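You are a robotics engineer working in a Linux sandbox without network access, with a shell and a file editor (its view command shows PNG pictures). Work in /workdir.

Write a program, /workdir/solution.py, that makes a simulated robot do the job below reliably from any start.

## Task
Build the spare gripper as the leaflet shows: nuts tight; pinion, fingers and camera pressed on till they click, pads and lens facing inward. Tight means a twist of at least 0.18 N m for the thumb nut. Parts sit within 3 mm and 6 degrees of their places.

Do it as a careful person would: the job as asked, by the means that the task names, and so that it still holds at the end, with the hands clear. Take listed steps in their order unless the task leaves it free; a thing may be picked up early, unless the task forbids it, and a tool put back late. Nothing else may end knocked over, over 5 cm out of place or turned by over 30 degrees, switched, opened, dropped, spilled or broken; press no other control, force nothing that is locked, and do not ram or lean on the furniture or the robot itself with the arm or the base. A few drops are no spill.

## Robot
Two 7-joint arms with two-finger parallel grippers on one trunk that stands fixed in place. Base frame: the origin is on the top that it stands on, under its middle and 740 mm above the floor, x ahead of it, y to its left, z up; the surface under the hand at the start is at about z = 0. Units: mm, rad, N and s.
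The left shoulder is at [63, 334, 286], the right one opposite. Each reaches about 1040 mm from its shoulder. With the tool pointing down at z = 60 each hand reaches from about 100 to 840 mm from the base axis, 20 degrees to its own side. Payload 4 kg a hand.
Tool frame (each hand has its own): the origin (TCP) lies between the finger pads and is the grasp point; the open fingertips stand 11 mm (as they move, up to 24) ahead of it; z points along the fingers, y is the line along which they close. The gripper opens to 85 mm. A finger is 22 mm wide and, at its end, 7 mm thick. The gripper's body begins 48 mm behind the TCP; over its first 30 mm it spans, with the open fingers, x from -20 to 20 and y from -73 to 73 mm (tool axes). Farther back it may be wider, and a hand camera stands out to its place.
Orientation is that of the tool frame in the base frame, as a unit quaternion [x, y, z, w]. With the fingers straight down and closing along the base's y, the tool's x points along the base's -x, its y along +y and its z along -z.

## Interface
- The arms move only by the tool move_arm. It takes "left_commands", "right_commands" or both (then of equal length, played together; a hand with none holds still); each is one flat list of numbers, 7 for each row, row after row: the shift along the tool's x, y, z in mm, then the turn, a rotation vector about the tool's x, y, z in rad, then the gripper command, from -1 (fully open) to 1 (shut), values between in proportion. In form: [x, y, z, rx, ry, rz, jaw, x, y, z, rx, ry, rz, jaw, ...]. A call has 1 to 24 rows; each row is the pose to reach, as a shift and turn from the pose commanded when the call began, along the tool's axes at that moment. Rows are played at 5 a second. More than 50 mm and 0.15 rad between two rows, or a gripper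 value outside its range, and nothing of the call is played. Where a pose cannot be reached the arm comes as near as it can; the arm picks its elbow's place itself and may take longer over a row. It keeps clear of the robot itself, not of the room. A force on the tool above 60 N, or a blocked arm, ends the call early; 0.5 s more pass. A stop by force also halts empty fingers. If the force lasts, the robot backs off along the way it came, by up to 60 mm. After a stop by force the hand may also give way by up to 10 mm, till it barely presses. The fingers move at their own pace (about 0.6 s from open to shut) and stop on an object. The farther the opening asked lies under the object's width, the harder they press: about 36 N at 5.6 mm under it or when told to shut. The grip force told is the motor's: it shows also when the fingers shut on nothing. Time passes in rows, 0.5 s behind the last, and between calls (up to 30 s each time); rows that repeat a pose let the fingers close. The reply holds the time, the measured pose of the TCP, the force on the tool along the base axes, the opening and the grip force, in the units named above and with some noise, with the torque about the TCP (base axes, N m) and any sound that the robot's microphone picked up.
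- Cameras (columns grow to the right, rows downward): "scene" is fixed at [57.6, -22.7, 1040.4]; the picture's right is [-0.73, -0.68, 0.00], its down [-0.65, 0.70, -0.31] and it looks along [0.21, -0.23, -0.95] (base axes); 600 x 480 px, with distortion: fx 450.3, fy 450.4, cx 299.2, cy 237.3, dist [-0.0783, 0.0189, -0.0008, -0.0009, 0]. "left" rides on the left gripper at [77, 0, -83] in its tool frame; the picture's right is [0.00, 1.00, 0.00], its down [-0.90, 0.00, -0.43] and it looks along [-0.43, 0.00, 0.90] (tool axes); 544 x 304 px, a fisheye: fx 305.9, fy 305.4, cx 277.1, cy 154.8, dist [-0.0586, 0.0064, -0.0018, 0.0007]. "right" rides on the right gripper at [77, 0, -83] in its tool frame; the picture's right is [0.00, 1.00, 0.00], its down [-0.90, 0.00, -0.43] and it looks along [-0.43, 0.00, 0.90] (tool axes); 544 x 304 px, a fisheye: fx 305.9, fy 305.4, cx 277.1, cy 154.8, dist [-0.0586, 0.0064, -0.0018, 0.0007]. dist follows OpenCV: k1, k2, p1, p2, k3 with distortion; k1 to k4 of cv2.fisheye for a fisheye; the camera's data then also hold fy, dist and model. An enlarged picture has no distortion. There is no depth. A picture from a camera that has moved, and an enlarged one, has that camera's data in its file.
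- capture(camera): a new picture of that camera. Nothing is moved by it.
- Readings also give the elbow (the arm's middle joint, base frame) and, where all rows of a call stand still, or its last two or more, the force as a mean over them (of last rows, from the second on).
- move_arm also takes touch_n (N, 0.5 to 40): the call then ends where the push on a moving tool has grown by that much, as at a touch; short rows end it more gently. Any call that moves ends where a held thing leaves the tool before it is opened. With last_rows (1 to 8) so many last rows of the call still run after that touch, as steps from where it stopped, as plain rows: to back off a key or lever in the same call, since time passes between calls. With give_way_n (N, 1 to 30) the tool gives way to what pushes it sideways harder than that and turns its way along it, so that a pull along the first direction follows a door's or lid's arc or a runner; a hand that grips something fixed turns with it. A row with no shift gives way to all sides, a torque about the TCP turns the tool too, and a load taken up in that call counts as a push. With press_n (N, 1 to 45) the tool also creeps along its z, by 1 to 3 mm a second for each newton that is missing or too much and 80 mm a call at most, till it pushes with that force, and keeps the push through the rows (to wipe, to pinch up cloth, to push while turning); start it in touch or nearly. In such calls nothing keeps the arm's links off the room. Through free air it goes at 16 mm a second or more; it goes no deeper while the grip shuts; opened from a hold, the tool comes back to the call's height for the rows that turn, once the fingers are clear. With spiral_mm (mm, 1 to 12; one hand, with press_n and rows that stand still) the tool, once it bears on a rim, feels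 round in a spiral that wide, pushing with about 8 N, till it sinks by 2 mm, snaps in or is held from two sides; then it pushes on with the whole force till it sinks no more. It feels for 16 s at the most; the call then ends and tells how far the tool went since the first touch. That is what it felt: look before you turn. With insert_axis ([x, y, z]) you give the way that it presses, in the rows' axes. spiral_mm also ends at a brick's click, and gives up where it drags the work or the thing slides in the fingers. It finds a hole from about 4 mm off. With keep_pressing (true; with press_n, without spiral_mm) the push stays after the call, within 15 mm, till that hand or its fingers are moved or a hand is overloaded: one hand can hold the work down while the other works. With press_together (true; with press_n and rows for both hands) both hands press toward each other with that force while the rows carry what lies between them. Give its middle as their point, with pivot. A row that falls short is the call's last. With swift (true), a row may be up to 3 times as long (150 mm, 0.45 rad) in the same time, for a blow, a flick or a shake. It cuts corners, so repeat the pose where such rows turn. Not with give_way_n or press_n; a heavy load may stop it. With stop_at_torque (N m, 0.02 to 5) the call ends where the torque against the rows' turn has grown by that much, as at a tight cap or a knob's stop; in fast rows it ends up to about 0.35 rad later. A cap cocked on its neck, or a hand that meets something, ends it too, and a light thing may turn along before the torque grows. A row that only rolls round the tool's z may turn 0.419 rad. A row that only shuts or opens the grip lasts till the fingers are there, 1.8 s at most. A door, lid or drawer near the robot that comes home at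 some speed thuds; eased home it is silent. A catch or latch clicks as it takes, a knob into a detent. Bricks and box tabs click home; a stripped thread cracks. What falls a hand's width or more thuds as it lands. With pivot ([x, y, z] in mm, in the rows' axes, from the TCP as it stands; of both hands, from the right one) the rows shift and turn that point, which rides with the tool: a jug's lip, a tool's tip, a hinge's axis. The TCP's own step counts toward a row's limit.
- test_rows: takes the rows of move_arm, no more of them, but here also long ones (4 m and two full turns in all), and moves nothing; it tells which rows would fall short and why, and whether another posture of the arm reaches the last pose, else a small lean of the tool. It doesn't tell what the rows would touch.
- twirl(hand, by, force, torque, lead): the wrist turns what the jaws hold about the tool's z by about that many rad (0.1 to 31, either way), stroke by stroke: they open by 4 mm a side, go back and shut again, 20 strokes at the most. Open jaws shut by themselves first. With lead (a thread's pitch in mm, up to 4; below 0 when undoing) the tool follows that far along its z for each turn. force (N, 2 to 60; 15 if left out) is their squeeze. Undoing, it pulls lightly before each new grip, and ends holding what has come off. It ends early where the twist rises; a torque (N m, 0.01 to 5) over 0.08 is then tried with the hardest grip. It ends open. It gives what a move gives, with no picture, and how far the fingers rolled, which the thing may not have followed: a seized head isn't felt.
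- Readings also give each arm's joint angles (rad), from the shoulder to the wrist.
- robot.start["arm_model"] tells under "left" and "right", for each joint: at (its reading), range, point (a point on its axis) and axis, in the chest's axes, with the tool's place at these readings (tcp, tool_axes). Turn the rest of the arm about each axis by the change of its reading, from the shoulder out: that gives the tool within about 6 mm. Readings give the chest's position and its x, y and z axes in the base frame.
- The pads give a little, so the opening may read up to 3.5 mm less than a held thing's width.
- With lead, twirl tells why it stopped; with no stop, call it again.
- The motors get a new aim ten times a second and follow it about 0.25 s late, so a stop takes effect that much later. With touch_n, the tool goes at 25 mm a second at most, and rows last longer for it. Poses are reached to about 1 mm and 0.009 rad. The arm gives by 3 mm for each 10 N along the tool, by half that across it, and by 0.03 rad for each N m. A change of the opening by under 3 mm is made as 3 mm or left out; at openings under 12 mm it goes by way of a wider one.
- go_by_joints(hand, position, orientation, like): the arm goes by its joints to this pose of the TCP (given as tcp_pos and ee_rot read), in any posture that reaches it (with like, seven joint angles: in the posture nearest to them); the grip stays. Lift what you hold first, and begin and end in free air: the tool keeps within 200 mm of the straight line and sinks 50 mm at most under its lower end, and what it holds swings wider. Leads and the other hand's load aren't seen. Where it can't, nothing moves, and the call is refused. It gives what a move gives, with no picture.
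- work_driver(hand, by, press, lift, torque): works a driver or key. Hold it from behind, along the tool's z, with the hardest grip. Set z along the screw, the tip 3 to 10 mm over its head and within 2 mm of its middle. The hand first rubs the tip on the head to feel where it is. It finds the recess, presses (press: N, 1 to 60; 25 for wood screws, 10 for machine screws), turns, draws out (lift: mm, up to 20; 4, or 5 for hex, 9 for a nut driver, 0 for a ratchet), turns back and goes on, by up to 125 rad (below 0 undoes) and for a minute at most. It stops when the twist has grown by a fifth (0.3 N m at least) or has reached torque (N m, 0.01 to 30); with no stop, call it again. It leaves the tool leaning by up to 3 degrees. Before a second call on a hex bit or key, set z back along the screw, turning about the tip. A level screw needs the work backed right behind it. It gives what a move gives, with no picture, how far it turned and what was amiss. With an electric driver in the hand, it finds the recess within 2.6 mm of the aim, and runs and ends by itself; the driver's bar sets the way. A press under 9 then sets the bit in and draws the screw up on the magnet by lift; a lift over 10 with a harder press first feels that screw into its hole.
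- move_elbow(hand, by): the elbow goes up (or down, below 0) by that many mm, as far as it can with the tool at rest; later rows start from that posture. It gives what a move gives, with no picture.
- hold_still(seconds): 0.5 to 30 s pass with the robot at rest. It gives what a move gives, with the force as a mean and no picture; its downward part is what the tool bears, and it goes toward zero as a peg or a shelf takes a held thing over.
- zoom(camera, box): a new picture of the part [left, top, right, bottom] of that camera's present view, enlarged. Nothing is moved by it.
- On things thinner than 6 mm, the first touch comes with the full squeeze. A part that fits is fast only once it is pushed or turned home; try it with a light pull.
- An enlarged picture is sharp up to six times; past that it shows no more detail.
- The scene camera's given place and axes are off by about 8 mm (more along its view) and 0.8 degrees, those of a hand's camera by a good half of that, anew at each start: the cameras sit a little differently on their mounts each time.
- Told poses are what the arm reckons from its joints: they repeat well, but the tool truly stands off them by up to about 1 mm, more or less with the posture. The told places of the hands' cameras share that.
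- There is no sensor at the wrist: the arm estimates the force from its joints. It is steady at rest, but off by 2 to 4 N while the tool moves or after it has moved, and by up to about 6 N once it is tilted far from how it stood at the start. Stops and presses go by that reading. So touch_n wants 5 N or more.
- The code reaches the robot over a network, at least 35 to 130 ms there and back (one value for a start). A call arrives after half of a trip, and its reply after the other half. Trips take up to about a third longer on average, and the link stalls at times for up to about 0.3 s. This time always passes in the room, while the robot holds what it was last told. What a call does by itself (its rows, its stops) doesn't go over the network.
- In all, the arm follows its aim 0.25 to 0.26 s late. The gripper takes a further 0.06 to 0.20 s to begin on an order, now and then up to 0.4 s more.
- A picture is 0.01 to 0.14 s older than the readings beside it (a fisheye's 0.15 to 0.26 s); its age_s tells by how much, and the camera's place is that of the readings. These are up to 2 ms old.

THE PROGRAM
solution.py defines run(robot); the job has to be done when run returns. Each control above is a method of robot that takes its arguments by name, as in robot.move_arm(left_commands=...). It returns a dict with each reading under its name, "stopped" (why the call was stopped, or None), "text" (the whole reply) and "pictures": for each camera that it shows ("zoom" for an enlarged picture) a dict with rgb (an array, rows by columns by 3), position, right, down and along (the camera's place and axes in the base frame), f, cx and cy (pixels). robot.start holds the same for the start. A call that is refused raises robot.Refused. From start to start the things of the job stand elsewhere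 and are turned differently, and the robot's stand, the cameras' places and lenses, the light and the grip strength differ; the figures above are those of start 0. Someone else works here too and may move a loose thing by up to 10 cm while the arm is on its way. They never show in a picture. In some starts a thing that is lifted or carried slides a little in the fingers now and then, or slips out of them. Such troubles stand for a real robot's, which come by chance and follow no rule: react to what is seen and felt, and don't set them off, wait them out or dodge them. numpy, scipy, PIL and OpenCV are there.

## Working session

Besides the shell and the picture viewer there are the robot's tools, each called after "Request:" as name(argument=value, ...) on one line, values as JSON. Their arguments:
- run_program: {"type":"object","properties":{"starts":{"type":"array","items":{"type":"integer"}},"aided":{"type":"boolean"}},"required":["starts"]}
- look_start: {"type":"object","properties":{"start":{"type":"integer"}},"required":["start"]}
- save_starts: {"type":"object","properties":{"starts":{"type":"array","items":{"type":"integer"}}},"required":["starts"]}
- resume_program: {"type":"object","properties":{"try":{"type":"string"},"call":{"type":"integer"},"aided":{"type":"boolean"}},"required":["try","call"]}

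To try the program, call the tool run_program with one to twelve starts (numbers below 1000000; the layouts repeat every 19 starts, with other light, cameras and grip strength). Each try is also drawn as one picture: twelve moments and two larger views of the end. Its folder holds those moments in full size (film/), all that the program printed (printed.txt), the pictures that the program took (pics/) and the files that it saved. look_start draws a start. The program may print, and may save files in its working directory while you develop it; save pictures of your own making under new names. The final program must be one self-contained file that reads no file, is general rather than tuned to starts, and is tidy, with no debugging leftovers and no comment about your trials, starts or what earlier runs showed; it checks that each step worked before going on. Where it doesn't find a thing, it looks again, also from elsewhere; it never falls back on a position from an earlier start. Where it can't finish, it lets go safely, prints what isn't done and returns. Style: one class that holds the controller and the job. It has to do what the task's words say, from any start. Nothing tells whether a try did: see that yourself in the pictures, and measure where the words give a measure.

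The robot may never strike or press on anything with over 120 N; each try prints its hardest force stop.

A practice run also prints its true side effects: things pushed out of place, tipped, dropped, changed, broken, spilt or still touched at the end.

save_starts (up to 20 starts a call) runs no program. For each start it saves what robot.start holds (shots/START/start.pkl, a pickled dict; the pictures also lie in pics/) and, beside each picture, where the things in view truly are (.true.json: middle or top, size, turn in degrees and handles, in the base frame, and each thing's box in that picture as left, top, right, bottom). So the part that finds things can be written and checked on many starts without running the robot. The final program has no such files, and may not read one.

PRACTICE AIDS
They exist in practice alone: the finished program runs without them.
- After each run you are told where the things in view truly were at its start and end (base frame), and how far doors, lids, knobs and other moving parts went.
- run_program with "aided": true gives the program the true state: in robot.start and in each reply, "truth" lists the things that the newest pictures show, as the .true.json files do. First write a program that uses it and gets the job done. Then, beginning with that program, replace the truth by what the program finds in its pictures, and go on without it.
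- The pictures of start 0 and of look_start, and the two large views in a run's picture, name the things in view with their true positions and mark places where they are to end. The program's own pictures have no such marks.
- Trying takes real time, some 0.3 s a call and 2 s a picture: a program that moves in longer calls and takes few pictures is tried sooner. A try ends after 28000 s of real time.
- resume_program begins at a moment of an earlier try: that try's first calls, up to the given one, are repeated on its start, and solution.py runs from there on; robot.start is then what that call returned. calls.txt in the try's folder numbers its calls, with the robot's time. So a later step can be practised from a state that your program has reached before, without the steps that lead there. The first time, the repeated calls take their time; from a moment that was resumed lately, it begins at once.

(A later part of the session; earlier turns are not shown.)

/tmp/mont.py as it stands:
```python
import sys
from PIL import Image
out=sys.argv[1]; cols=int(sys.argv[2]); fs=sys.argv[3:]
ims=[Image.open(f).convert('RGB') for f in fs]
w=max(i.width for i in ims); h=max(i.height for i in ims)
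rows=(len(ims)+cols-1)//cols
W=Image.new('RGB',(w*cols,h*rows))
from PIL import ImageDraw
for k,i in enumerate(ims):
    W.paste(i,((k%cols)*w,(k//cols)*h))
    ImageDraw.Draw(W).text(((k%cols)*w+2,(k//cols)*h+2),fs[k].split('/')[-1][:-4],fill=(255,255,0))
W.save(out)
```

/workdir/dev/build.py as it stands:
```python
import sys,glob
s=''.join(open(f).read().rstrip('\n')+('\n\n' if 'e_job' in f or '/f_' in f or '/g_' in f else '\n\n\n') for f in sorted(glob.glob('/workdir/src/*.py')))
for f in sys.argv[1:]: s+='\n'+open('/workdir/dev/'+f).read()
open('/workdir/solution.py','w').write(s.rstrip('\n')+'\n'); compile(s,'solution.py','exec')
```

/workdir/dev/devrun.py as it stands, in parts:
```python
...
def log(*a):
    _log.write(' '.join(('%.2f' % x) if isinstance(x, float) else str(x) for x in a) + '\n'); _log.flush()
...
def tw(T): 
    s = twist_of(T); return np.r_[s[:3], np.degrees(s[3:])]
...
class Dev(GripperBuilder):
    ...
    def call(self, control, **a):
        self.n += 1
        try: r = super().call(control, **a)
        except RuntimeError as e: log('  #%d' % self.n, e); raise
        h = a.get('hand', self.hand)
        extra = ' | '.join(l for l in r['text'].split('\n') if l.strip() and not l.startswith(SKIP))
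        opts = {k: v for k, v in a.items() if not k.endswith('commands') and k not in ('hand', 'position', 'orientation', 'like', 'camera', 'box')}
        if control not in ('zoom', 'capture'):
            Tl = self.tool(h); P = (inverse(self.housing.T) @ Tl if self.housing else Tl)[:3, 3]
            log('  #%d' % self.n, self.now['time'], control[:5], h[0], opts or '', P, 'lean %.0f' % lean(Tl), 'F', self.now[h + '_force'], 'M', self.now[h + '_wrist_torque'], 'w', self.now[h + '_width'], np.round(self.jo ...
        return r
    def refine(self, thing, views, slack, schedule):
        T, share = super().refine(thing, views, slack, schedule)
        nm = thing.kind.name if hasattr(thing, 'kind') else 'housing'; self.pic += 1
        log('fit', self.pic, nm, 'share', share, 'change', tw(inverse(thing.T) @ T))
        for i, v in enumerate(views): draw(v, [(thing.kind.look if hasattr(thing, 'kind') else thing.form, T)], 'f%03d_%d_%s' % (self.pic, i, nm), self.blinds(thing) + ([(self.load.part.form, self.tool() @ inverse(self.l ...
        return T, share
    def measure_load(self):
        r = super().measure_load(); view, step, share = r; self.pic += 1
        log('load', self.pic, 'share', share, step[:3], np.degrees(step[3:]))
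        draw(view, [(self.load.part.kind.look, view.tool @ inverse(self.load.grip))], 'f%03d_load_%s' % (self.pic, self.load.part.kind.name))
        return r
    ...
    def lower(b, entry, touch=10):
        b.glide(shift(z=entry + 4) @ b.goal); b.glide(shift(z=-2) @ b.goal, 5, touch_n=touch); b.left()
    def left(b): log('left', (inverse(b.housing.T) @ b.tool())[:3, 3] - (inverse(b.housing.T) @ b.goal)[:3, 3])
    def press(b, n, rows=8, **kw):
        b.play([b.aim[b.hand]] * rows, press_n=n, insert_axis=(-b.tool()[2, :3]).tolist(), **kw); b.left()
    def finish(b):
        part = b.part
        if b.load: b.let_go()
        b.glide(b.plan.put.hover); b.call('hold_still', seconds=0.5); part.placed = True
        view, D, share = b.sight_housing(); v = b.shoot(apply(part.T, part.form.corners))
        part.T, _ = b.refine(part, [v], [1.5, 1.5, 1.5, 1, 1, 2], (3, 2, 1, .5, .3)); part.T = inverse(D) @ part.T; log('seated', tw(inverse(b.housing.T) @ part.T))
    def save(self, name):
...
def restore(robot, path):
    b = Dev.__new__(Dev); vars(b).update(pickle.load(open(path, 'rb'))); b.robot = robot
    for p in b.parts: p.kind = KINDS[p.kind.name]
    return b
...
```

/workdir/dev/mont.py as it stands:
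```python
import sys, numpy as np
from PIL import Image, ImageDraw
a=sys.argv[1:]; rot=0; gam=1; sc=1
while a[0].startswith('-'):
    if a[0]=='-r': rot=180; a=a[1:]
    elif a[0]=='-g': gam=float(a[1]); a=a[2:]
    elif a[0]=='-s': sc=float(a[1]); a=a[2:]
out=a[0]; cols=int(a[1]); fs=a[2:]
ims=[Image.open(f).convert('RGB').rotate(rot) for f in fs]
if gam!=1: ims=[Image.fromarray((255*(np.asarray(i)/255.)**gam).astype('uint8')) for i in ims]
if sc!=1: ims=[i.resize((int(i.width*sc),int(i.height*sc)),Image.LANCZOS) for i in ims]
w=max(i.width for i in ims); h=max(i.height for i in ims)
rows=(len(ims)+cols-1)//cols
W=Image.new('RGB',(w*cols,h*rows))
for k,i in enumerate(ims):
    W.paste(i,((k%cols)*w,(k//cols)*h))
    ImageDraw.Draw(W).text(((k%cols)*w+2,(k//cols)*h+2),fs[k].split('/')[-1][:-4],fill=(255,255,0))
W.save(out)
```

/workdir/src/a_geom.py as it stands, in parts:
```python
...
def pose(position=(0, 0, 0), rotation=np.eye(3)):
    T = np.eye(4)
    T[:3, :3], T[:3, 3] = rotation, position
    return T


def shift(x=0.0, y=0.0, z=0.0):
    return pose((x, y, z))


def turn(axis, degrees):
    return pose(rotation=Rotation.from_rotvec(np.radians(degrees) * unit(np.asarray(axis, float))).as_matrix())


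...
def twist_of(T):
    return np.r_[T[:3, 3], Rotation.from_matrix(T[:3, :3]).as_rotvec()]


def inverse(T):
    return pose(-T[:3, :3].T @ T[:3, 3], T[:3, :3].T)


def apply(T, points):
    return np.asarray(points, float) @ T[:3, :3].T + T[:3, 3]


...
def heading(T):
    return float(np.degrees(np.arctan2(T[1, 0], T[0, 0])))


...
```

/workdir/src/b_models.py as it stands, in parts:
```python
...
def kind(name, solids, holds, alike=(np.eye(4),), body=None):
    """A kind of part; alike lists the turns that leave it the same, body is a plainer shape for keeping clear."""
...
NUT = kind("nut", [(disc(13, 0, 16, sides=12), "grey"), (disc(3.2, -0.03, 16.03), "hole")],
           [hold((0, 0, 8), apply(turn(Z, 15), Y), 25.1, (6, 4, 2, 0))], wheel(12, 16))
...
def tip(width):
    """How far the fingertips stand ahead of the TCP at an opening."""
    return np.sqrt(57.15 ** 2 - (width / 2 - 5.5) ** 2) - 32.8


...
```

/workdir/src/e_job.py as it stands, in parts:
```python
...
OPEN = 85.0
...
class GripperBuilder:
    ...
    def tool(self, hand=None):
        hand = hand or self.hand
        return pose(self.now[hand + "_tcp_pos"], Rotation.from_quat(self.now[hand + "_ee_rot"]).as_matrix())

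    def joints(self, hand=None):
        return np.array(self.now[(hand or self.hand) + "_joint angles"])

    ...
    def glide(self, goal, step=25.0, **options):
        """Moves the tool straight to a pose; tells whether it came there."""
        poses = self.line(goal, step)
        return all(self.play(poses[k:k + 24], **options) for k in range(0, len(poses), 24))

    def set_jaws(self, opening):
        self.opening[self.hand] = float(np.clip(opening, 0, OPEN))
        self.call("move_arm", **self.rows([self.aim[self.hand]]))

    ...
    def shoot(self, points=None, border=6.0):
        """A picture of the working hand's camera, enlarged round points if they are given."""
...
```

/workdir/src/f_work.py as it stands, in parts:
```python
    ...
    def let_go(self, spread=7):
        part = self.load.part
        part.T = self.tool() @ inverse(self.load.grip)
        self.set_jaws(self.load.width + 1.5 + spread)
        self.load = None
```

```bash
cd /workdir && grep -v "hold_\|test_\|go_by" runs/010_start1/log.txt | sed 's/ M \[[^]]*\]//' | cut -c1-250 | tail -n +10
```

```text
fit 1 housing share 0.68 change [ 0.01 -0.    0.12 -0.01  0.04 -0.08]
===== motor
fit 2 motor share 0.78 change [ 0.    0.02 -0.11  0.01 -0.01 -0.02]
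plan 0.81 right 0.44 0.04 0.36
  #36 49.60 move_ r  [-176.2   221.63   92.5 ] lean 0 F [-0.5, -0.3, 0.3] w 42.30  
fit 3 motor share 0.84 change [-0.08  0.29 -0.33  0.4  -0.82 -0.12]
  #38 50.80 move_ r  [-176.37  221.04   57.4 ] lean 1 F [0.9, 0.0, 0.8] w 42.00  
  #39 52.40 move_ r {'touch_n': 12} [-176.26  221.44   37.7 ] lean 1 F [0.5, 0.5, -0.6] w 42.00  
  #40 53.50 move_ r  [-176.26  221.34   37.5 ] lean 1 F [0.4, 0.6, -0.6] w 29.90  
  #41 55.00 move_ r  [-176.4   221.63   93.7 ] lean 0 F [-0.7, -0.6, -1.5] w 29.90  
load 4 share 0.60 [-0.34 -0.03  0.03] [-0.03 -1.71 -0.1 ]
fit 5 housing share 0.78 change [ 0.04 -0.64  0.13 -0.05  0.   -0.06]
  #47 60.70 move_ r  [ -0.09  -0.92 113.58] lean 2 F [-0.6, -0.5, -0.4] w 29.90  
  #48 63.50 move_ r {'touch_n': 10} [ 0.85 -0.21 61.78] lean 2 F [0.0, -3.7, 2.3] w 29.90  
left [ 1.05  0.34 -1.09]
  #49 64.90 move_ r  [ 0.85 -0.11 61.68] lean 1 F [-0.4, -0.4, -0.1] w 39.10  
  #50 66.30 move_ r  [ -0.2    0.18 138.38] lean 0 F [-0.1, -0.7, -0.4] w 39.10  
fit 6 housing share 0.76 change [-0.08 -0.17 -0.12 -0.05  0.02 -0.02]
fit 7 motor share 0.86 change [-0.44  0.14  0.37 -0.34 -0.16 -0.06]
seated [ 0.86  0.12 23.53 -0.17 -0.4  -0.27]
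SAVED s1 call 53
===== pinion
fit 8 pinion share 0.83 change [ 0.01 -0.   -0.01  0.   -0.14  0.01]
plan 0.98 right 1.03 0.40 1.08
  #62 81.30 move_ r  [-162.45  127.45   86.69] lean 1 F [-0.8, -0.9, 1.2] w 39.10  
fit 9 pinion share 0.89 change [ 0.16 -0.68  1.45 -0.01  0.74  0.22]
  #64 82.50 move_ r  [-163.33  126.66   53.59] lean 0 F [0.2, -1.8, -0.2] w 39.10  
  #65 84.10 move_ r {'touch_n': 12} [-163.02  126.36   32.79] lean 0 F [0.9, -0.6, 0.3] w 39.10  
  #66 85.10 move_ r  [-163.22  126.36   32.99] lean 0 F [1.5, -0.3, 0.8] w 25.50  
  #67 86.50 move_ r  [-162.26  127.75   86.49] lean 1 F [-0.7, -0.8, 0.6] w 25.50  
load 10 share 0.83 [-0.02 -0.04  0.43] [-0.16  0.28 -0.18]
fit 11 housing share 0.78 change [-0.15 -0.2   0.27 -0.05  0.03 -0.05]
SAVED s2 call 72
  #73 91.50 move_ r  [  0.42   0.09 100.08] lean 1 F [0.1, -0.6, 0.6] w 25.50  
  #74 92.70 move_ r {'touch_n': 10} [ 0.82  0.19 97.38] lean 1 F [-0.2, -0.7, 0.4] w 25.20  stopped in row 3 (right hand): the force on the tool changed by as much as was asked; the commanded pose now lies on the row's line, as far along as the tool 
left [ 0.55 -0.09 10.11]
  #75 94.90 move_ r {'press_n': 10, 'insert_axis': [0.008502278610667657, 0.005633509780621206, 0.9999479860602639]} [-1.27  0.69 89.38] lean 0 F [-0.6, -0.6, 8.6] w 25.20  
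left [-1.54  0.41  2.11]
  #76 97.10 move_ r {'press_n': 20, 'insert_axis': [0.004255174631967349, 0.004225208613432368, 0.9999820203888788]} [-1.37  1.09 83.58] lean 0 F [-3.3, -0.4, 18.3] w 24.90  
left [-1.64  0.81 -3.69]
  #77 99.30 move_ r {'press_n': 32, 'insert_axis': [0.004247227448732684, 0.0014024052951302924, 0.9999899971091645]} [-1.47  1.09 83.08] lean 0 F [-4.9, -2.5, 31.8] w 24.90  heard: snap
left [-1.74  0.81 -4.19]
  #78 101.30 move_ r  [-1.57  1.19 83.78] lean 0 F [-0.2, -1.1, 0.4] w 33.60  heard: pop
  #79 102.50 move_ r  [  1.6    0.08 129.98] lean 1 F [-0.8, -0.3, 0.4] w 33.60  
fit 12 housing share 0.76 change [-0.13 -0.47 -0.87 -0.05 -0.   -0.03]
fit 13 pinion share 0.18 change [ 0.47 -0.06  0.29  0.   -0.03  0.31]
seated [  -1.81    1.37   67.19   -0.28 -179.86   -0.21]
SAVED s3 call 82
===== rack
fit 14 rack share 0.73 change [-0.03  0.    0.04  0.02  0.01 -0.01]
plan 0.86 right 5.18 0.04 0.29
  #91 119.00 move_ r  [ 22.63 206.42  92.83] lean 5 F [-0.9, -0.4, 0.8] w 23.50  
fit 15 rack share 0.76 change [ 0.18 -0.11  0.    0.2  -0.06 -0.12]
  #93 120.20 move_ r  [ 21.35 206.02  57.83] lean 5 F [0.2, -0.1, 0.1] w 23.50  
  #94 121.60 move_ r {'touch_n': 12} [ 22.16 205.33  37.83] lean 5 F [-0.4, -0.4, -0.1] w 23.50  
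  #95 122.60 move_ r  [ 22.16 205.43  38.03] lean 5 F [-0.6, -0.4, -0.2] w 11.90  
  #96 124.00 move_ r  [ 22.23 205.82  92.53] lean 5 F [-0.8, -0.7, 0.2] w 11.90  
load 16 share 0.80 [ 0.03 -0.01 -0.51] [-0.07  0.32  0.09]
fit 17 housing share 0.80 change [-0.14 -0.58  0.5  -0.05  0.03  0.04]
  #102 129.70 move_ r  [-33.39  -0.46 113.36] lean 0 F [0.0, -0.2, 1.0] w 11.90  
  #103 131.10 move_ r {'touch_n': 10} [-34.08  -0.16  99.16] lean 0 F [-1.4, -1.1, 7.3] w 11.90  
left [-0.43  0.32  0.86]
  #104 132.70 move_ r  [-33.98  -0.16  99.16] lean 0 F [-1.0, 0.0, 1.1] w 20.90  
  #105 134.10 move_ r  [-33.81  -0.67 150.76] lean 0 F [-1.4, -0.2, 0.3] w 20.90  
fit 18 housing share 0.79 change [-0.34 -0.33 -0.29 -0.05  0.05  0.05]
fit 19 rack share 0.76 change [ 0.42 -0.07 -0.54 -0.27 -0.6  -0.14]
seated [-33.88  -0.    63.09  -0.31  -0.53  -0.19]
===== rack
fit 20 rack share 0.75 change [ 0.   -0.    0.01  0.02 -0.02 -0.  ]
plan 1.24 right 0.16 0.04 0.10
  #117 148.40 move_ r  [-220.68  -65.83   98.32] lean 0 F [-0.8, -0.4, -0.1] w 24.10  
fit 21 rack share 0.76 change [-0.04 -0.17  0.69 -0.24  0.92 -0.09]
  #119 149.60 move_ r  [-220.86  -66.33   63.92] lean 1 F [-0.8, -0.3, 0.9] w 24.10  
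  #120 151.00 move_ r {'touch_n': 12} [-221.24  -66.53   43.52] lean 1 F [-0.2, -0.6, -0.5] w 24.10  
  #121 152.00 move_ r  [-221.14  -66.63   43.32] lean 1 F [-0.3, -0.6, -0.4] w 11.90  
  #122 153.40 move_ r  [-220.78  -66.13   97.82] lean 0 F [0.0, -1.0, -0.4] w 11.90  
load 22 share 0.69 [ 0.23  0.   -0.63] [ 0.1  -0.01  0.05]
fit 23 housing share 0.82 change [-0.56 -0.64 -1.41 -0.03 -0.   -0.07]
  #128 158.30 move_ r  [ 33.92  -0.87 111.3 ] lean 0 F [-0.9, -0.2, 1.2] w 11.90  
  #129 159.70 move_ r {'touch_n': 10} [ 33.72  -0.17 105.6 ] lean 0 F [-0.4, -0.5, 0.8] w 11.90  stopped in row 4 (right hand): the force on the tool changed by as much as was asked; the commanded pose now lies on the row's line, as far along as the 
left [0.19 0.5  9.38]
  #130 160.70 move_ r  [ 33.72  -0.07 105.6 ] lean 0 F [-0.3, -0.5, 0.9] w 20.90  
  #131 161.90 move_ r  [ 33.87  -0.28 173.6 ] lean 0 F [0.8, 0.6, -1.2] w 20.90  
fit 24 housing share 0.82 change [-0.42 -0.63 -1.16 -0.04 -0.   -0.01]
fit 25 rack share 0.50 change [-0.14  0.15 -0.95  0.69 -0.1  -0.05]
seated [  33.96    0.4    70.17   -0.72   -0.79 -179.93]
SAVED s4 call 134
===== cover
fit 26 cover share 0.86 change [ 0.   -0.   -0.01 -0.02  0.01 -0.  ]
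plan 2.36 right 0.33 0.04 3.38
  #143 180.90 move_ r  [189.28  99.96  95.92] lean 0 F [-0.3, -1.1, 0.8] w 68.70  
fit 27 cover share 0.91 change [ 0.18 -0.47 -0.79 -0.49 -0.36  0.05]
  #145 182.10 move_ r  [189.3   99.77  59.52] lean 0 F [-1.4, -0.2, 0.1] w 68.70  
  #146 183.50 move_ r {'touch_n': 12} [189.92  99.87  39.52] lean 0 F [-0.4, -1.1, 0.3] w 68.70  
  #147 185.00 move_ r  [190.02  99.67  40.32] lean 0 F [0.4, -0.3, -0.3] w 56.00  
  #148 186.40 move_ r  [190.08 100.26  96.02] lean 0 F [1.1, -0.3, -1.4] w 56.00  
load 28 share 0.92 [-0.25 -0.03  0.63] [ 0.05  0.51 -0.27]
fit 29 housing share 0.87 change [ 0.08 -0.26 -0.13  0.01 -0.    0.03]
  #155 193.10 move_ r  [  0.41   0.08 120.48] lean 0 F [-0.5, -1.2, -0.8] w 56.00  
  #156 194.90 move_ r {'touch_n': 10} [-0.37 -0.11 94.58] lean 0 F [-0.9, -0.1, 2.5] w 56.00  
left [-0.23  0.14 -0.35]
  #157 195.90 move_ r  [-0.27 -0.11 92.58] lean 0 F [-0.5, -0.9, 0.8] w 65.20  
  #158 197.30 move_ r  [ -0.02  -0.02 170.48] lean 0 F [-0.7, -0.2, 1.6] w 65.20  
fit 30 housing share 0.84 change [-0.3  -0.79 -0.33  0.02  0.02 -0.03]
fit 31 cover share 0.88 change [-0.08 -0.37 -0.29  0.06 -0.64 -0.04]
seated [-0.06  0.26 71.76 -0.08 -0.43  0.18]
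SAVED s5 call 161
===== nut
fit 32 nut share 0.67 change [-0.23  0.11 -0.    0.26  0.88 -0.07]
plan 0.86 right 0.93 0.04 2.92
  #170 216.30 move_ r  [-281.93  180.28   82.52] lean 1 F [-0.3, -0.4, 0.2] w 37.10  
fit 33 nut share 0.70 change [-0.14  0.    0.93  0.04 -1.04  0.23]
  #172 217.50 move_ r  [-283.01  180.38   49.02] lean 0 F [-0.3, -1.5, 0.4] w 37.10  
  #173 218.90 move_ r {'touch_n': 12} [-282.69  180.39   28.52] lean 0 F [-0.3, 0.1, 0.5] w 37.10  
  #174 219.90 move_ r  [-282.69  180.49   28.52] lean 0 F [-0.7, -1.2, 0.8] w 25.20  
  #175 221.30 move_ r  [-282.03  180.58   83.52] lean 1 F [-0.1, -0.3, 0.4] w 25.20  
load 34 share 0.55 [ 0.28  0.   -0.12] [0.05 0.36 0.12]
fit 35 housing share 0.81 change [-0.31 -0.44 -1.31 -0.04 -0.    0.07]
SAVED s6 call 180
  #181 228.00 move_ r  [ 74.31  -0.51 118.83] lean 0 F [0.1, -2.3, 1.2] w 25.20  
  #182 229.20 move_ r {'touch_n': 6} [ 74.01   0.09 112.13] lean 0 F [-0.4, -1.0, 1.4] w 25.20  stopped in row 3 (right hand): the force on the tool changed by as much as was asked; the commanded pose now lies on the row's line, as far along as the t
left [-0.36  0.31  8.55]
SAVED s7 call 182
real 184.18 15.82
```

```bash
cd /workdir/runs/010_start1 && grep "#74\|#129" log.txt | cut -c 150-700; python ../../dev/mont.py -r -s 0.7 /tmp/a.png 3 f010*.jpg f013*.jpg f019*.jpg f025*.jpg f031*.jpg f034*.jpg
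```

```text
orce on the tool changed by as much as was asked; the commanded pose now lies on the row's line, as far along as the tool got
 the force on the tool changed by as much as was asked; the commanded pose now lies on the row's line, as far along as the tool got
```

View /tmp/a.png

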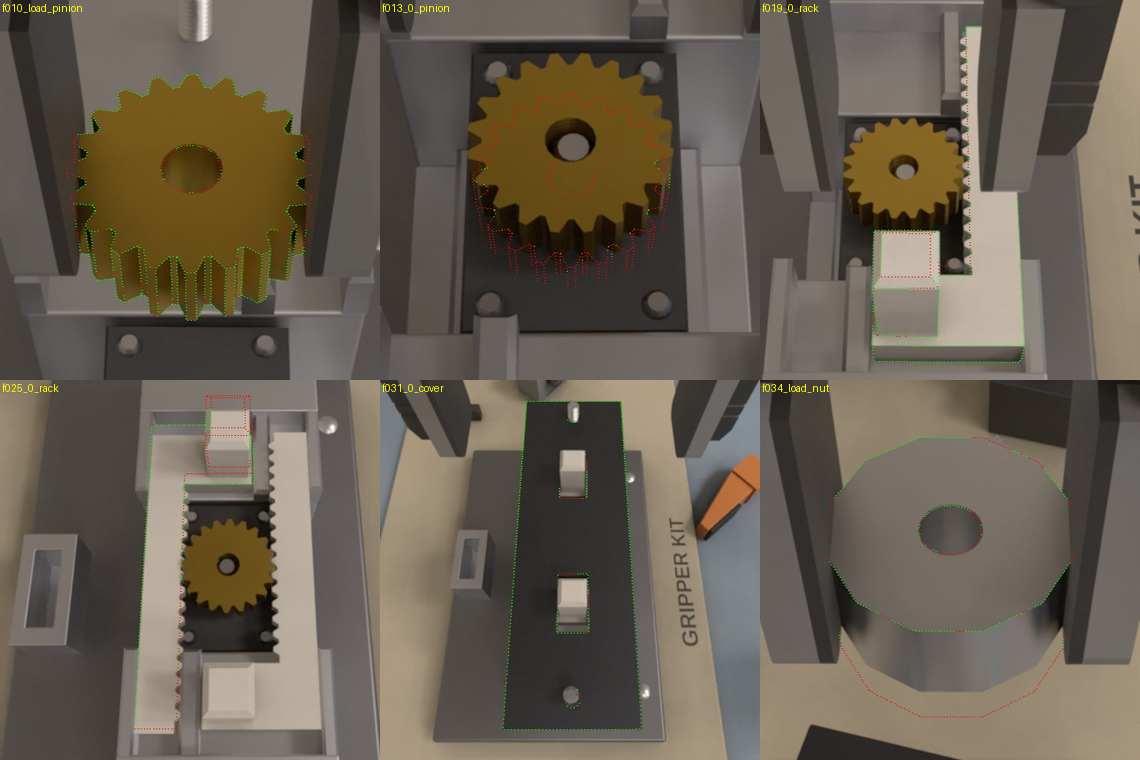

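```bash
cd /workdir && python - <<'E'
s=open('dev/devrun.py').read()
s=s.replace("'w', self.now[h + '_width'],","'w', self.now[h + '_width'], 'g', self.now[h + '_gripper_force'],").replace("'like', 'camera', 'box')}","'like', 'camera', 'box', 'insert_axis', 'pivot')}")
s=s.replace("extra[:400])","extra.replace('the force on the tool changed by as much as was asked; the commanded pose now lies on the row\\'s line, as far along as the tool got', 'TOUCH')[:400])")
open('dev/devrun.py','w').write(s)
E
cat > dev/x1.py <<'E'
def main(robot):
    b = restore(robot, '/workdir/runs/010_start1/s2.pkl')
    b.lower(9); b.measure_load()
    for n in (6, 10, 14):
        b.press(n, 5); b.call('hold_still', seconds=0.5); b.measure_load()
    b.let_go(); b.glide(shift(z=25) @ b.tool()); b.call('hold_still', seconds=0.5)
    part = b.part
    def see():
        v = b.shoot(apply(part.T, part.form.corners), 20)
        part.T, _ = b.refine(part, [v], [1.5, 1.5, 1.5, 1, 1, 2], (3, 2, 1, .5, .3)); log('seated', tw(inverse(b.D @ b.housing.T) @ part.T))
    see(); b.set_jaws(0)
    top = apply(part.T, part.form.middle) + [0, 0, 4.5]
    b.goal = pose(top + [0, 0, tip(0)], b.goal[:3, :3]); b.lower(2)
    for n in (10, 15, 20, 25, 30, 38): b.press(n, 5)
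    b.glide(shift(z=25) @ b.tool()); b.set_jaws(40); b.call('hold_still', seconds=0.5); see()
E
python dev/build.py devrun.py x1.py
cat > dev/lg.sh <<'E'
#!/bin/bash
d=${D:-$(ls -d /workdir/runs/*/ | tail -1)}; grep -v "${V:-hold_\|test_\|go_by}" $d/log.txt | { [ -n "$M" ] && cat || sed 's/ M \[[^]]*\]//'; } | cut -c1-${W:-260} | tail -n ${1:-60}
E
chmod +x dev/lg.sh
```

```text
(no output)
```

Request:
resume_program(try="010_start1", call=72, aided=true)

```text
start 1: the program ran to its end; ended at 121 s after 29 calls; force stops 0; side effects: none; picture: runs/011_start1/film.png
truly, at the start (base frame, mm): servo motor middle [459.0, 106.0, 23.0], turned 30.0 degrees; toothed rack middle [406.0, -91.0, 20.0], turned -168.0 degrees; toothed rack middle [153.0, 181.0, 22.0], turned 135.0 degrees; slotted cover middle [337.0, -260.0, 21.0], turned -90.0 degrees; camera bracket middle [257.0, -310.0, 47.0], turned -90.0 degrees; thumb nut middle [418.0, 213.0, 8.0], turned -100.0 degrees; gripper finger middle [127.0, -128.0, 10.0], turned 131.0 degrees; thumb nut middle [275.0, 229.0, 8.0], turned -124.0 degrees; gripper finger middle [470.0, -200.0, 10.0], turned -169.0 degrees; brass pinion middle [363.0, 92.0, 11.0], turned 161.0 degrees; wrist camera middle [261.0, -240.0, 21.0], turned -129.0 degrees; gripper leaflet middle [650.0, -180.0, 133.0], turned -98.0 degrees; small peg board middle [262.0, 291.0, 79.0], turned 180.0 degrees; gripper housing middle [249.0, -70.0, 47.0], turned -90.0 degrees
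truly, at the end (base frame, mm): servo motor middle [237.0, -70.0, 47.0], turned 90.0 degrees; toothed rack middle [406.0, -91.0, 20.0], turned -168.0 degrees; toothed rack middle [153.0, 181.0, 22.0], turned 135.0 degrees; slotted cover middle [337.0, -260.0, 21.0], turned -90.0 degrees; camera bracket middle [257.0, -310.0, 47.0], turned -90.0 degrees; thumb nut middle [418.0, 213.0, 8.0], turned -100.0 degrees; gripper finger middle [127.0, -128.0, 10.0], turned 131.0 degrees; thumb nut middle [275.0, 229.0, 8.0], turned -124.0 degrees; gripper finger middle [470.0, -200.0, 10.0], turned -169.0 degrees; brass pinion middle [237.0, -70.0, 67.0], turned 163.0 degrees; wrist camera middle [261.0, -240.0, 21.0], turned -129.0 degrees; gripper housing middle [250.0, -70.0, 47.0], turned -90.0 degrees; small peg board middle [262.0, 291.0, 79.0], turned 180.0 degrees; stand foot middle [246.0, 550.0, 21.0], turned -90.0 degrees; hexagon plug middle [211.0, 398.0, 18.0], turned -90.0 degrees; hexagon plug middle [211.0, 338.0, 18.0], turned -90.0 degrees
```

```bash
cd /workdir && dev/lg.sh
```

```text
  #73 91.40 move_ r  [  0.42   0.39 100.18] lean 1 F [0.2, -0.5, 0.9] w 25.50 g 28.50  
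  #74 92.80 move_ r {'touch_n': 10} [ 1.22  0.09 97.18] lean 1 F [-0.2, -1.0, 0.0] w 25.20 g 28.50  stopped in row 4 (right hand): TOUCH
left [ 0.95 -0.19  9.91]
load 12 share 0.46 [-0.02 -0.   -1.67] [ 0.27  4.62 -2.24]
  #76 94.60 move_ r {'press_n': 6} [ 0.53  0.59 92.28] lean 1 F [-1.8, -2.9, 6.6] w 25.20 g 28.20  
left [0.26 0.31 5.01]
load 13 share 0.88 [-0.73  0.05  0.59] [ 0.83 11.87 -0.04]
  #79 97.50 move_ r {'press_n': 10} [-0.37  0.49 89.48] lean 0 F [-0.1, 1.5, 2.9] w 25.20 g 28.80  
left [-0.64  0.21  2.21]
load 14 share 0.82 [ 0.65 -0.13 -0.22] [ -2.26 -16.04  -3.99]
  #82 100.40 move_ r {'press_n': 14} [-0.27  0.59 88.68] lean 0 F [-0.6, 0.2, 13.3] w 24.90 g 28.80  
left [-0.54  0.31  1.41]
load 15 share 0.84 [-0.05  0.03 -0.52] [ 0.34 -0.68 -1.52]
  #85 103.20 move_ r  [-0.07  0.39 88.78] lean 0 F [-0.2, -1.4, 0.2] w 33.90 g 0.10  
  #86 104.20 move_ r  [  0.52   0.39 108.48] lean 1 F [-0.4, 0.1, 1.1] w 33.90 g 0.10  
fit 16 pinion share 0.91 change [ 0.21 -0.21 -0.86  0.28 -0.2  -0.1 ]
seated [ -0.16   0.43  74.84 -12.37 179.09  -0.12]
  #89 106.70 move_ r  [  0.52   0.39 108.58] lean 1 F [-0.6, -0.4, 0.8] w 0.00 g 22.60  
  #90 107.50 move_ r  [ -0.28   0.29 105.28] lean 0 F [-0.2, -1.2, 0.2] w 0.00 g 23.00  
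  #91 108.50 move_ r {'touch_n': 10} [ 0.12 -0.01 96.98] lean 1 F [-0.4, -0.3, 0.8] w 0.00 g 22.50  
left [ 0.38 -0.3  -2.22]
  #92 110.10 move_ r {'press_n': 10} [-0.88  0.29 96.08] lean 0 F [-0.6, -2.7, 10.7] w 0.00 g 19.40  
left [-0.62  0.   -3.12]
  #93 111.70 move_ r {'press_n': 15} [-1.08  0.59 95.98] lean 0 F [-0.7, -2.5, 14.9] w 0.00 g 18.50  
left [-0.82  0.3  -3.22]
  #94 113.20 move_ r {'press_n': 20} [-0.98  0.49 94.98] lean 0 F [-3.4, -2.8, 19.8] w 0.00 g 19.10  heard: snap
left [-0.72  0.2  -4.22]
  #95 114.90 move_ r {'press_n': 25} [-1.08  0.39 94.88] lean 0 F [-2.5, -3.6, 24.8] w 0.00 g 18.70  
left [-0.82  0.1  -4.32]
  #96 116.50 move_ r {'press_n': 30} [-1.28  0.39 94.88] lean 0 F [-3.1, -4.3, 29.8] w 0.00 g 19.60  
left [-1.02  0.1  -4.32]
  #97 118.10 move_ r {'press_n': 38} [-1.58  0.69 94.88] lean 0 F [-4.2, -6.2, 40.1] w 0.00 g 18.70  
left [-1.32  0.4  -4.32]
  #98 118.90 move_ r  [ -0.28  -0.11 104.38] lean 0 F [0.2, -1.1, -0.5] w 0.00 g 22.80  
  #99 120.10 move_ r  [ -0.38   0.59 104.38] lean 0 F [-0.3, -0.8, -0.5] w 40.00 g 0.10  
fit 17 pinion share 0.93 change [ 1.02  0.49  1.41  0.01 -0.04  0.01]
seated [ -1.23   0.77  73.43 -12.35 179.05  -0.12]
real 29.86 1.17
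```

```bash
cd /workdir && sed -i "s/log('seated', tw(inverse(b.housing.T) @ part.T))/b.where(part)/" dev/devrun.py && python - <<'E'
s=open('/workdir/dev/devrun.py').read()
s=s.replace("    def left(b):","""    def where(b, part):
        T = inverse(b.housing.T) @ part.T; log('where', part.kind.name, apply(T, part.form.middle), 'origin', T[:3, 3], 'up', T[:3, 2], 'yaw', heading(T))
    def left(b):""")
open('/workdir/dev/devrun.py','w').write(s)
E
cat > dev/x1.py <<'E'
def main(robot):
    b = restore(robot, '/workdir/runs/010_start1/s7.pkl')
    b.press(4, 4); b.measure_load()
    for i in range(6):
        r = b.call('twirl', hand=b.hand, by=6.3, force=20, torque=0.25, lead=1.0); b.left(); log(r['text'][-700:] if i == 0 else '')
        b.shoot(apply(b.tool() @ inverse(b.load.grip), NUT.form.corners), 20)
E
python dev/build.py devrun.py x1.py
```

```text
(no output)
```

Request:
resume_program(try="010_start1", call=182, aided=true)

```text
start 1: the program ran to its end; ended at 423 s after 14 calls; force stops 0; side effects: none; picture: runs/012_start1/film.png
truly, at the start (base frame, mm): servo motor middle [459.0, 106.0, 23.0], turned 30.0 degrees; toothed rack middle [406.0, -91.0, 20.0], turned -168.0 degrees; toothed rack middle [153.0, 181.0, 22.0], turned 135.0 degrees; slotted cover middle [337.0, -260.0, 21.0], turned -90.0 degrees; camera bracket middle [257.0, -310.0, 47.0], turned -90.0 degrees; thumb nut middle [418.0, 213.0, 8.0], turned -100.0 degrees; gripper finger middle [127.0, -128.0, 10.0], turned 131.0 degrees; thumb nut middle [275.0, 229.0, 8.0], turned -124.0 degrees; gripper finger middle [470.0, -200.0, 10.0], turned -169.0 degrees; brass pinion middle [363.0, 92.0, 11.0], turned 161.0 degrees; wrist camera middle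 [261.0, -240.0, 21.0], turned -129.0 degrees; gripper leaflet middle [650.0, -180.0, 133.0], turned -98.0 degrees; small peg board middle [262.0, 291.0, 79.0], turned 180.0 degrees; gripper housing middle [249.0, -70.0, 47.0], turned -90.0 degrees
truly, at the end (base frame, mm): servo motor middle [237.0, -70.0, 47.0], turned 90.0 degrees; toothed rack middle [228.0, -69.0, 78.0], turned -90.0 degrees; toothed rack middle [245.0, -69.0, 78.0], turned 90.0 degrees; slotted cover middle [237.0, -70.0, 75.0], turned -90.0 degrees; camera bracket middle [257.0, -310.0, 47.0], turned -90.0 degrees; thumb nut middle [237.0, -144.0, 85.0], turned -94.0 degrees; gripper finger middle [127.0, -128.0, 10.0], turned 131.0 degrees; thumb nut middle [275.0, 229.0, 8.0], turned -124.0 degrees; gripper finger middle [470.0, -200.0, 10.0], turned -169.0 degrees; brass pinion middle [237.0, -70.0, 68.0], turned 171.0 degrees; wrist camera middle [261.0, -240.0, 21.0], turned -129.0 degrees; gripper housing middle [249.0, -70.0, 47.0], turned -90.0 degrees; small peg board middle [262.0, 291.0, 79.0], turned 180.0 degrees; gripper leaflet middle [650.0, -180.0, 133.0], turned -98.0 degrees; stand foot middle [246.0, 550.0, 21.0], turned -90.0 degrees; hexagon plug middle [211.0, 398.0, 18.0], turned -90.0 degrees
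```

```bash
cd /workdir && M=1 W=600 dev/lg.sh
```

```text
  #183 230.60 move_ r {'press_n': 4} [ 74.11   0.09 112.03] lean 0 F [-0.9, -1.5, 4.2] M [0.27, -0.21, 0.2] w 25.20 g 28.90  
left [-0.26  0.31  8.45]
load 36 share 0.63 [-0.09 -0.01 -0.06] [ 0.01 -0.28 -0.04]
  #185 254.70 twirl r {'by': 6.3, 'force': 20, 'torque': 0.25, 'lead': 1.0} [ 74.11   0.29 110.73] lean 0 F [-0.8, -0.9, 0.3] M [0.21, -0.27, 0.09] w 38.30 g 0.00  fingers rolled: 6.301 | strokes: 3
left [-0.26  0.51  7.15]
 1.9]
left_mean force: [-1.36, 0.03, 1.84]
left_wrist_torque: [0.09, -0.25, 0.03]
left_width: 85.3
left_gripper_force: 0.0
left_joint angles: [0.131, -0.344, 0.562, 1.719, 0.183, 1.714, -0.354]
left_elbow: [-76.1, 353.9, 683.0]
right_tcp_pos: [236.7, -144.2, 110.8]
right_ee_rot: [0.787, -0.617, 0.001, 0.001]
right_force: [-0.8, -0.9, 0.3]
right_mean force: [-0.6, -0.81, 0.16]
right_wrist_torque: [0.21, -0.27, 0.09]
right_width: 38.3
right_gripper_force: 0.0
right_joint angles: [1.655, 0.372, 1.08, 2.407, -0.565, 0.634, -1.461]
right_elbow: [55.1, -172.1, 676.0]
chest position: [-0.0, -0.0, 285.7]
chest axes: [[1.0, 0.0, 0.0], [0.0, 1.0, 0.0], [0.0, 0.0, 1.0]]
fingers rolled: 6.301
strokes: 3
  #187 288.30 twirl r {'by': 6.3, 'force': 20, 'torque': 0.25, 'lead': 1.0} [ 74.62   0.19 110.03] lean 1 F [-0.3, -1.3, -0.3] M [0.5, -0.19, 0.19] w 38.30 g 0.10  fingers rolled: 6.301 | strokes: 4
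left [0.24 0.41 6.45]

  #189 321.70 twirl r {'by': 6.3, 'force': 20, 'torque': 0.25, 'lead': 1.0} [ 74.42   0.29 109.03] lean 1 F [0.2, -1.0, 0.1] M [0.3, -0.24, 0.16] w 38.30 g 0.10  fingers rolled: 6.301 | strokes: 4
left [0.04 0.51 5.45]

  #191 354.80 twirl r {'by': 6.3, 'force': 20, 'torque': 0.25, 'lead': 1.0} [ 74.12   0.09 108.53] lean 1 F [1.0, -0.2, 0.0] M [0.05, -0.02, 0.25] w 38.30 g 0.00  fingers rolled: 6.301 | strokes: 4
left [-0.26  0.31  4.95]

  #193 388.30 twirl r {'by': 6.3, 'force': 20, 'torque': 0.25, 'lead': 1.0} [ 73.52   0.19 108.53] lean 2 F [0.5, -0.7, 0.3] M [0.16, -0.11, 0.11] w 38.30 g 0.10  fingers rolled: 6.301 | strokes: 4
left [-0.86  0.41  4.95]

  #195 423.30 twirl r {'by': 6.3, 'force': 20, 'torque': 0.25, 'lead': 1.0} [ 73.22   0.09 107.73] lean 2 F [0.0, 0.0, -0.3] M [0.24, -0.22, 0.3] w 38.30 g 0.00  fingers rolled: 6.301 | strokes: 4
left [-1.16  0.31  4.15]

real 190.43 0.60
```

```bash
cd /workdir && tail -2 runs/012_start1/calls.txt; cat > dev/x1.py <<'E'
def main(robot):
    b = restore(robot, '/workdir/runs/010_start1/s7.pkl'); b.n = 196
    b.call('hold_still', seconds=0.5); b.aim['right'] = b.tool(); b.opening['right'] = 38
    for tq in (0.25, 0.25, 0.4, 0.7, 1.5):
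        r = b.call('twirl', hand=b.hand, by=4, force=20, torque=tq, lead=1.0); b.left()
        b.shoot(apply(b.tool() @ inverse(b.load.grip), NUT.form.corners), 20)
E
python dev/build.py devrun.py x1.py
```

```text
195 423.3 s twirl
196 423.4 s zoom
```

Request:
resume_program(try="012_start1", call=196, aided=true)

```text
start 1: the program ran to its end; ended at 531 s after 11 calls; force stops 0; side effects: none; picture: runs/013_start1/film.png
truly, at the start (base frame, mm): servo motor middle [459.0, 106.0, 23.0], turned 30.0 degrees; toothed rack middle [406.0, -91.0, 20.0], turned -168.0 degrees; toothed rack middle [153.0, 181.0, 22.0], turned 135.0 degrees; slotted cover middle [337.0, -260.0, 21.0], turned -90.0 degrees; camera bracket middle [257.0, -310.0, 47.0], turned -90.0 degrees; thumb nut middle [418.0, 213.0, 8.0], turned -100.0 degrees; gripper finger middle [127.0, -128.0, 10.0], turned 131.0 degrees; thumb nut middle [275.0, 229.0, 8.0], turned -124.0 degrees; gripper finger middle [470.0, -200.0, 10.0], turned -169.0 degrees; brass pinion middle [363.0, 92.0, 11.0], turned 161.0 degrees; wrist camera middle [261.0, -240.0, 21.0], turned -129.0 degrees; gripper leaflet middle [650.0, -180.0, 133.0], turned -98.0 degrees; small peg board middle [262.0, 291.0, 79.0], turned 180.0 degrees; gripper housing middle [249.0, -70.0, 47.0], turned -90.0 degrees
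truly, at the end (base frame, mm): toothed rack middle [228.0, -70.0, 78.0], turned -90.0 degrees; toothed rack middle [245.0, -69.0, 78.0], turned 90.0 degrees; slotted cover middle [236.0, -70.0, 75.0], turned -90.0 degrees; camera bracket middle [257.0, -310.0, 47.0], turned -90.0 degrees; thumb nut middle [237.0, -144.0, 85.0], turned -119.0 degrees; gripper finger middle [127.0, -128.0, 10.0], turned 131.0 degrees; thumb nut middle [275.0, 229.0, 8.0], turned -124.0 degrees; gripper finger middle [470.0, -200.0, 10.0], turned -169.0 degrees; wrist camera middle [261.0, -240.0, 21.0], turned -129.0 degrees; gripper housing middle [249.0, -70.0, 47.0], turned -90.0 degrees; small peg board middle [262.0, 291.0, 79.0], turned 180.0 degrees; stand foot middle [246.0, 550.0, 21.0], turned -90.0 degrees; gripper leaflet middle [650.0, -180.0, 133.0], turned -98.0 degrees; hexagon plug middle [211.0, 398.0, 18.0], turned -90.0 degrees; hexagon plug middle [301.0, 398.0, 18.0], turned -90.0 degrees; hexagon plug middle [211.0, 338.0, 18.0], turned -90.0 degrees
```

```bash
cd /workdir && M=1 W=600 dev/lg.sh
```

```text
  #198 436.80 twirl r {'by': 4, 'force': 20, 'torque': 0.25, 'lead': 1.0} [ 73.22   0.09 107.53] lean 2 F [0.2, -1.0, 0.8] M [0.34, -0.12, 0.21] w 38.30 g 0.10  fingers rolled: 0.035 | strokes: 2 | stopped: the twist at the wrist rose to the torque asked for
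left [-1.16  0.31  3.95]
  #200 448.40 twirl r {'by': 4, 'force': 20, 'torque': 0.25, 'lead': 1.0} [ 73.12   0.09 107.53] lean 2 F [-0.8, -0.7, 1.0] M [0.24, -0.3, 0.3] w 38.30 g 0.20  fingers rolled: 0.035 | strokes: 2 | stopped: the twist at the wrist rose to the torque asked for
left [-1.26  0.31  3.95]
  #202 471.30 twirl r {'by': 4, 'force': 20, 'torque': 0.4, 'lead': 1.0} [ 72.21   1.69 109.63] lean 2 F [-0.2, 0.6, 0.5] M [0.05, -0.25, 0.15] w 38.00 g 0.00  fingers rolled: 3.997 | strokes: 3
left [-2.17  1.91  6.05]
  #204 492.60 twirl r {'by': 4, 'force': 20, 'torque': 0.7, 'lead': 1.0} [ 74.01   1.79 111.43] lean 1 F [0.4, -1.1, 0.5] M [0.31, 0.03, 0.28] w 39.70 g 0.10  fingers rolled: 3.997 | strokes: 2
left [-0.37  2.01  7.85]
  #206 530.90 twirl r {'by': 4, 'force': 20, 'torque': 1.5, 'lead': 1.0} [ 74.11   0.09 112.73] lean 1 F [-1.2, -0.9, 0.9] M [0.27, -0.33, 0.09] w 38.90 g 0.20  fingers rolled: 3.997 | strokes: 3
left [-0.27  0.31  9.15]
real 91.11 0.59
```

```bash
cd /workdir && cat > dev/x1.py <<'E'
def main(robot):
    global VERBOSE
    b = restore(robot, '/workdir/runs/010_start1/s7.pkl')
    b.press(4, 4)
    T0 = b.tool(); axis = shift(*T0[:3, 3]); q7 = b.joints()[6]; log('q7', q7)
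    def at(deg, z=0): return axis @ shift(z=z) @ turn(Z, deg) @ inverse(axis) @ T0
    def spin(a0, a1, z0, z1, step=23, **kw):
        n = int(abs(a1 - a0) / step) + 1
        # rotation vectors beyond pi must stay continuous
        back = inverse(b.aim[b.hand]); jaw = 1 - 2 * b.opening[b.hand] / OPEN; rows = []
        for k in range(1, n + 1):
            T = at(a0 + (a1 - a0) * k / n, z0 + (z1 - z0) * k / n); s = twist_of(back @ T)
            rows += [*s[:3], *(-T0[2, :3] * -np.radians((a1 - a0) * k / n)), jaw]
        r = b.call('move_arm', right_commands=[float(v) for v in rows], **kw)
        b.aim[b.hand] = T if not r['stopped'] else b.tool(); return r
    VERBOSE = True
    b.set_jaws(34); hi = 30 * np.floor((2.9 - q7) / np.radians(30)); spin(0, hi, 0, 0); z = 0
    for i in range(9):
        b.set_jaws(0); r = spin(hi, hi - 300, z, z - 0.83, stop_at_torque=0.15); z -= 0.83
        if r['stopped']: break
        b.set_jaws(34); spin(hi - 300, hi, z, z)
    b.call('hold_still', seconds=0.5); a = heading(inverse(T0) @ b.tool()) * -1; T0 = b.tool(); axis = shift(*T0[:3, 3]); b.aim['right'] = T0
    b.set_jaws(34); spin(0, 60, 0, 0); b.call('hold_still', seconds=0.5); b.set_jaws(0)
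    for k in range(12):
        spin(60 - 4 * k, 56 - 4 * k, 0, 0); log(tw(inverse(T0) @ b.tool()))
    b.set_jaws(34); b.call('hold_still', seconds=0.5)
E
python dev/build.py devrun.py x1.py
```

```text
(no output)
```

Request:
resume_program(try="010_start1", call=182, aided=true)

```text
start 1: the program ran to its end; ended at 277 s after 32 calls; force stops 0; side effects: none; picture: runs/014_start1/film.png
truly, at the start (base frame, mm): servo motor middle [459.0, 106.0, 23.0], turned 30.0 degrees; toothed rack middle [406.0, -91.0, 20.0], turned -168.0 degrees; toothed rack middle [153.0, 181.0, 22.0], turned 135.0 degrees; slotted cover middle [337.0, -260.0, 21.0], turned -90.0 degrees; camera bracket middle [257.0, -310.0, 47.0], turned -90.0 degrees; thumb nut middle [418.0, 213.0, 8.0], turned -100.0 degrees; gripper finger middle [127.0, -128.0, 10.0], turned 131.0 degrees; thumb nut middle [275.0, 229.0, 8.0], turned -124.0 degrees; gripper finger middle [470.0, -200.0, 10.0], turned -169.0 degrees; brass pinion middle [363.0, 92.0, 11.0], turned 161.0 degrees; wrist camera middle [261.0, -240.0, 21.0], turned -129.0 degrees; gripper leaflet middle [650.0, -180.0, 133.0], turned -98.0 degrees; small peg board middle [262.0, 291.0, 79.0], turned 180.0 degrees; gripper housing middle [249.0, -70.0, 47.0], turned -90.0 degrees
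truly, at the end (base frame, mm): servo motor middle [237.0, -70.0, 47.0], turned 90.0 degrees; toothed rack middle [228.0, -69.0, 78.0], turned -90.0 degrees; toothed rack middle [245.0, -68.0, 78.0], turned 90.0 degrees; slotted cover middle [236.0, -69.0, 75.0], turned -90.0 degrees; camera bracket middle [257.0, -310.0, 47.0], turned -90.0 degrees; thumb nut middle [237.0, -144.0, 89.0], turned -69.0 degrees; gripper finger middle [127.0, -128.0, 10.0], turned 131.0 degrees; thumb nut middle [275.0, 229.0, 8.0], turned -124.0 degrees; gripper finger middle [470.0, -200.0, 10.0], turned -169.0 degrees; wrist camera middle [261.0, -240.0, 21.0], turned -129.0 degrees; gripper housing middle [249.0, -70.0, 47.0], turned -90.0 degrees; small peg board middle [262.0, 291.0, 79.0], turned 180.0 degrees; gripper leaflet middle [650.0, -180.0, 133.0], turned -98.0 degrees; stand foot middle [246.0, 550.0, 21.0], turned -90.0 degrees; hexagon plug middle [211.0, 398.0, 18.0], turned -90.0 degrees; hexagon plug middle [301.0, 398.0, 18.0], turned -90.0 degrees
```

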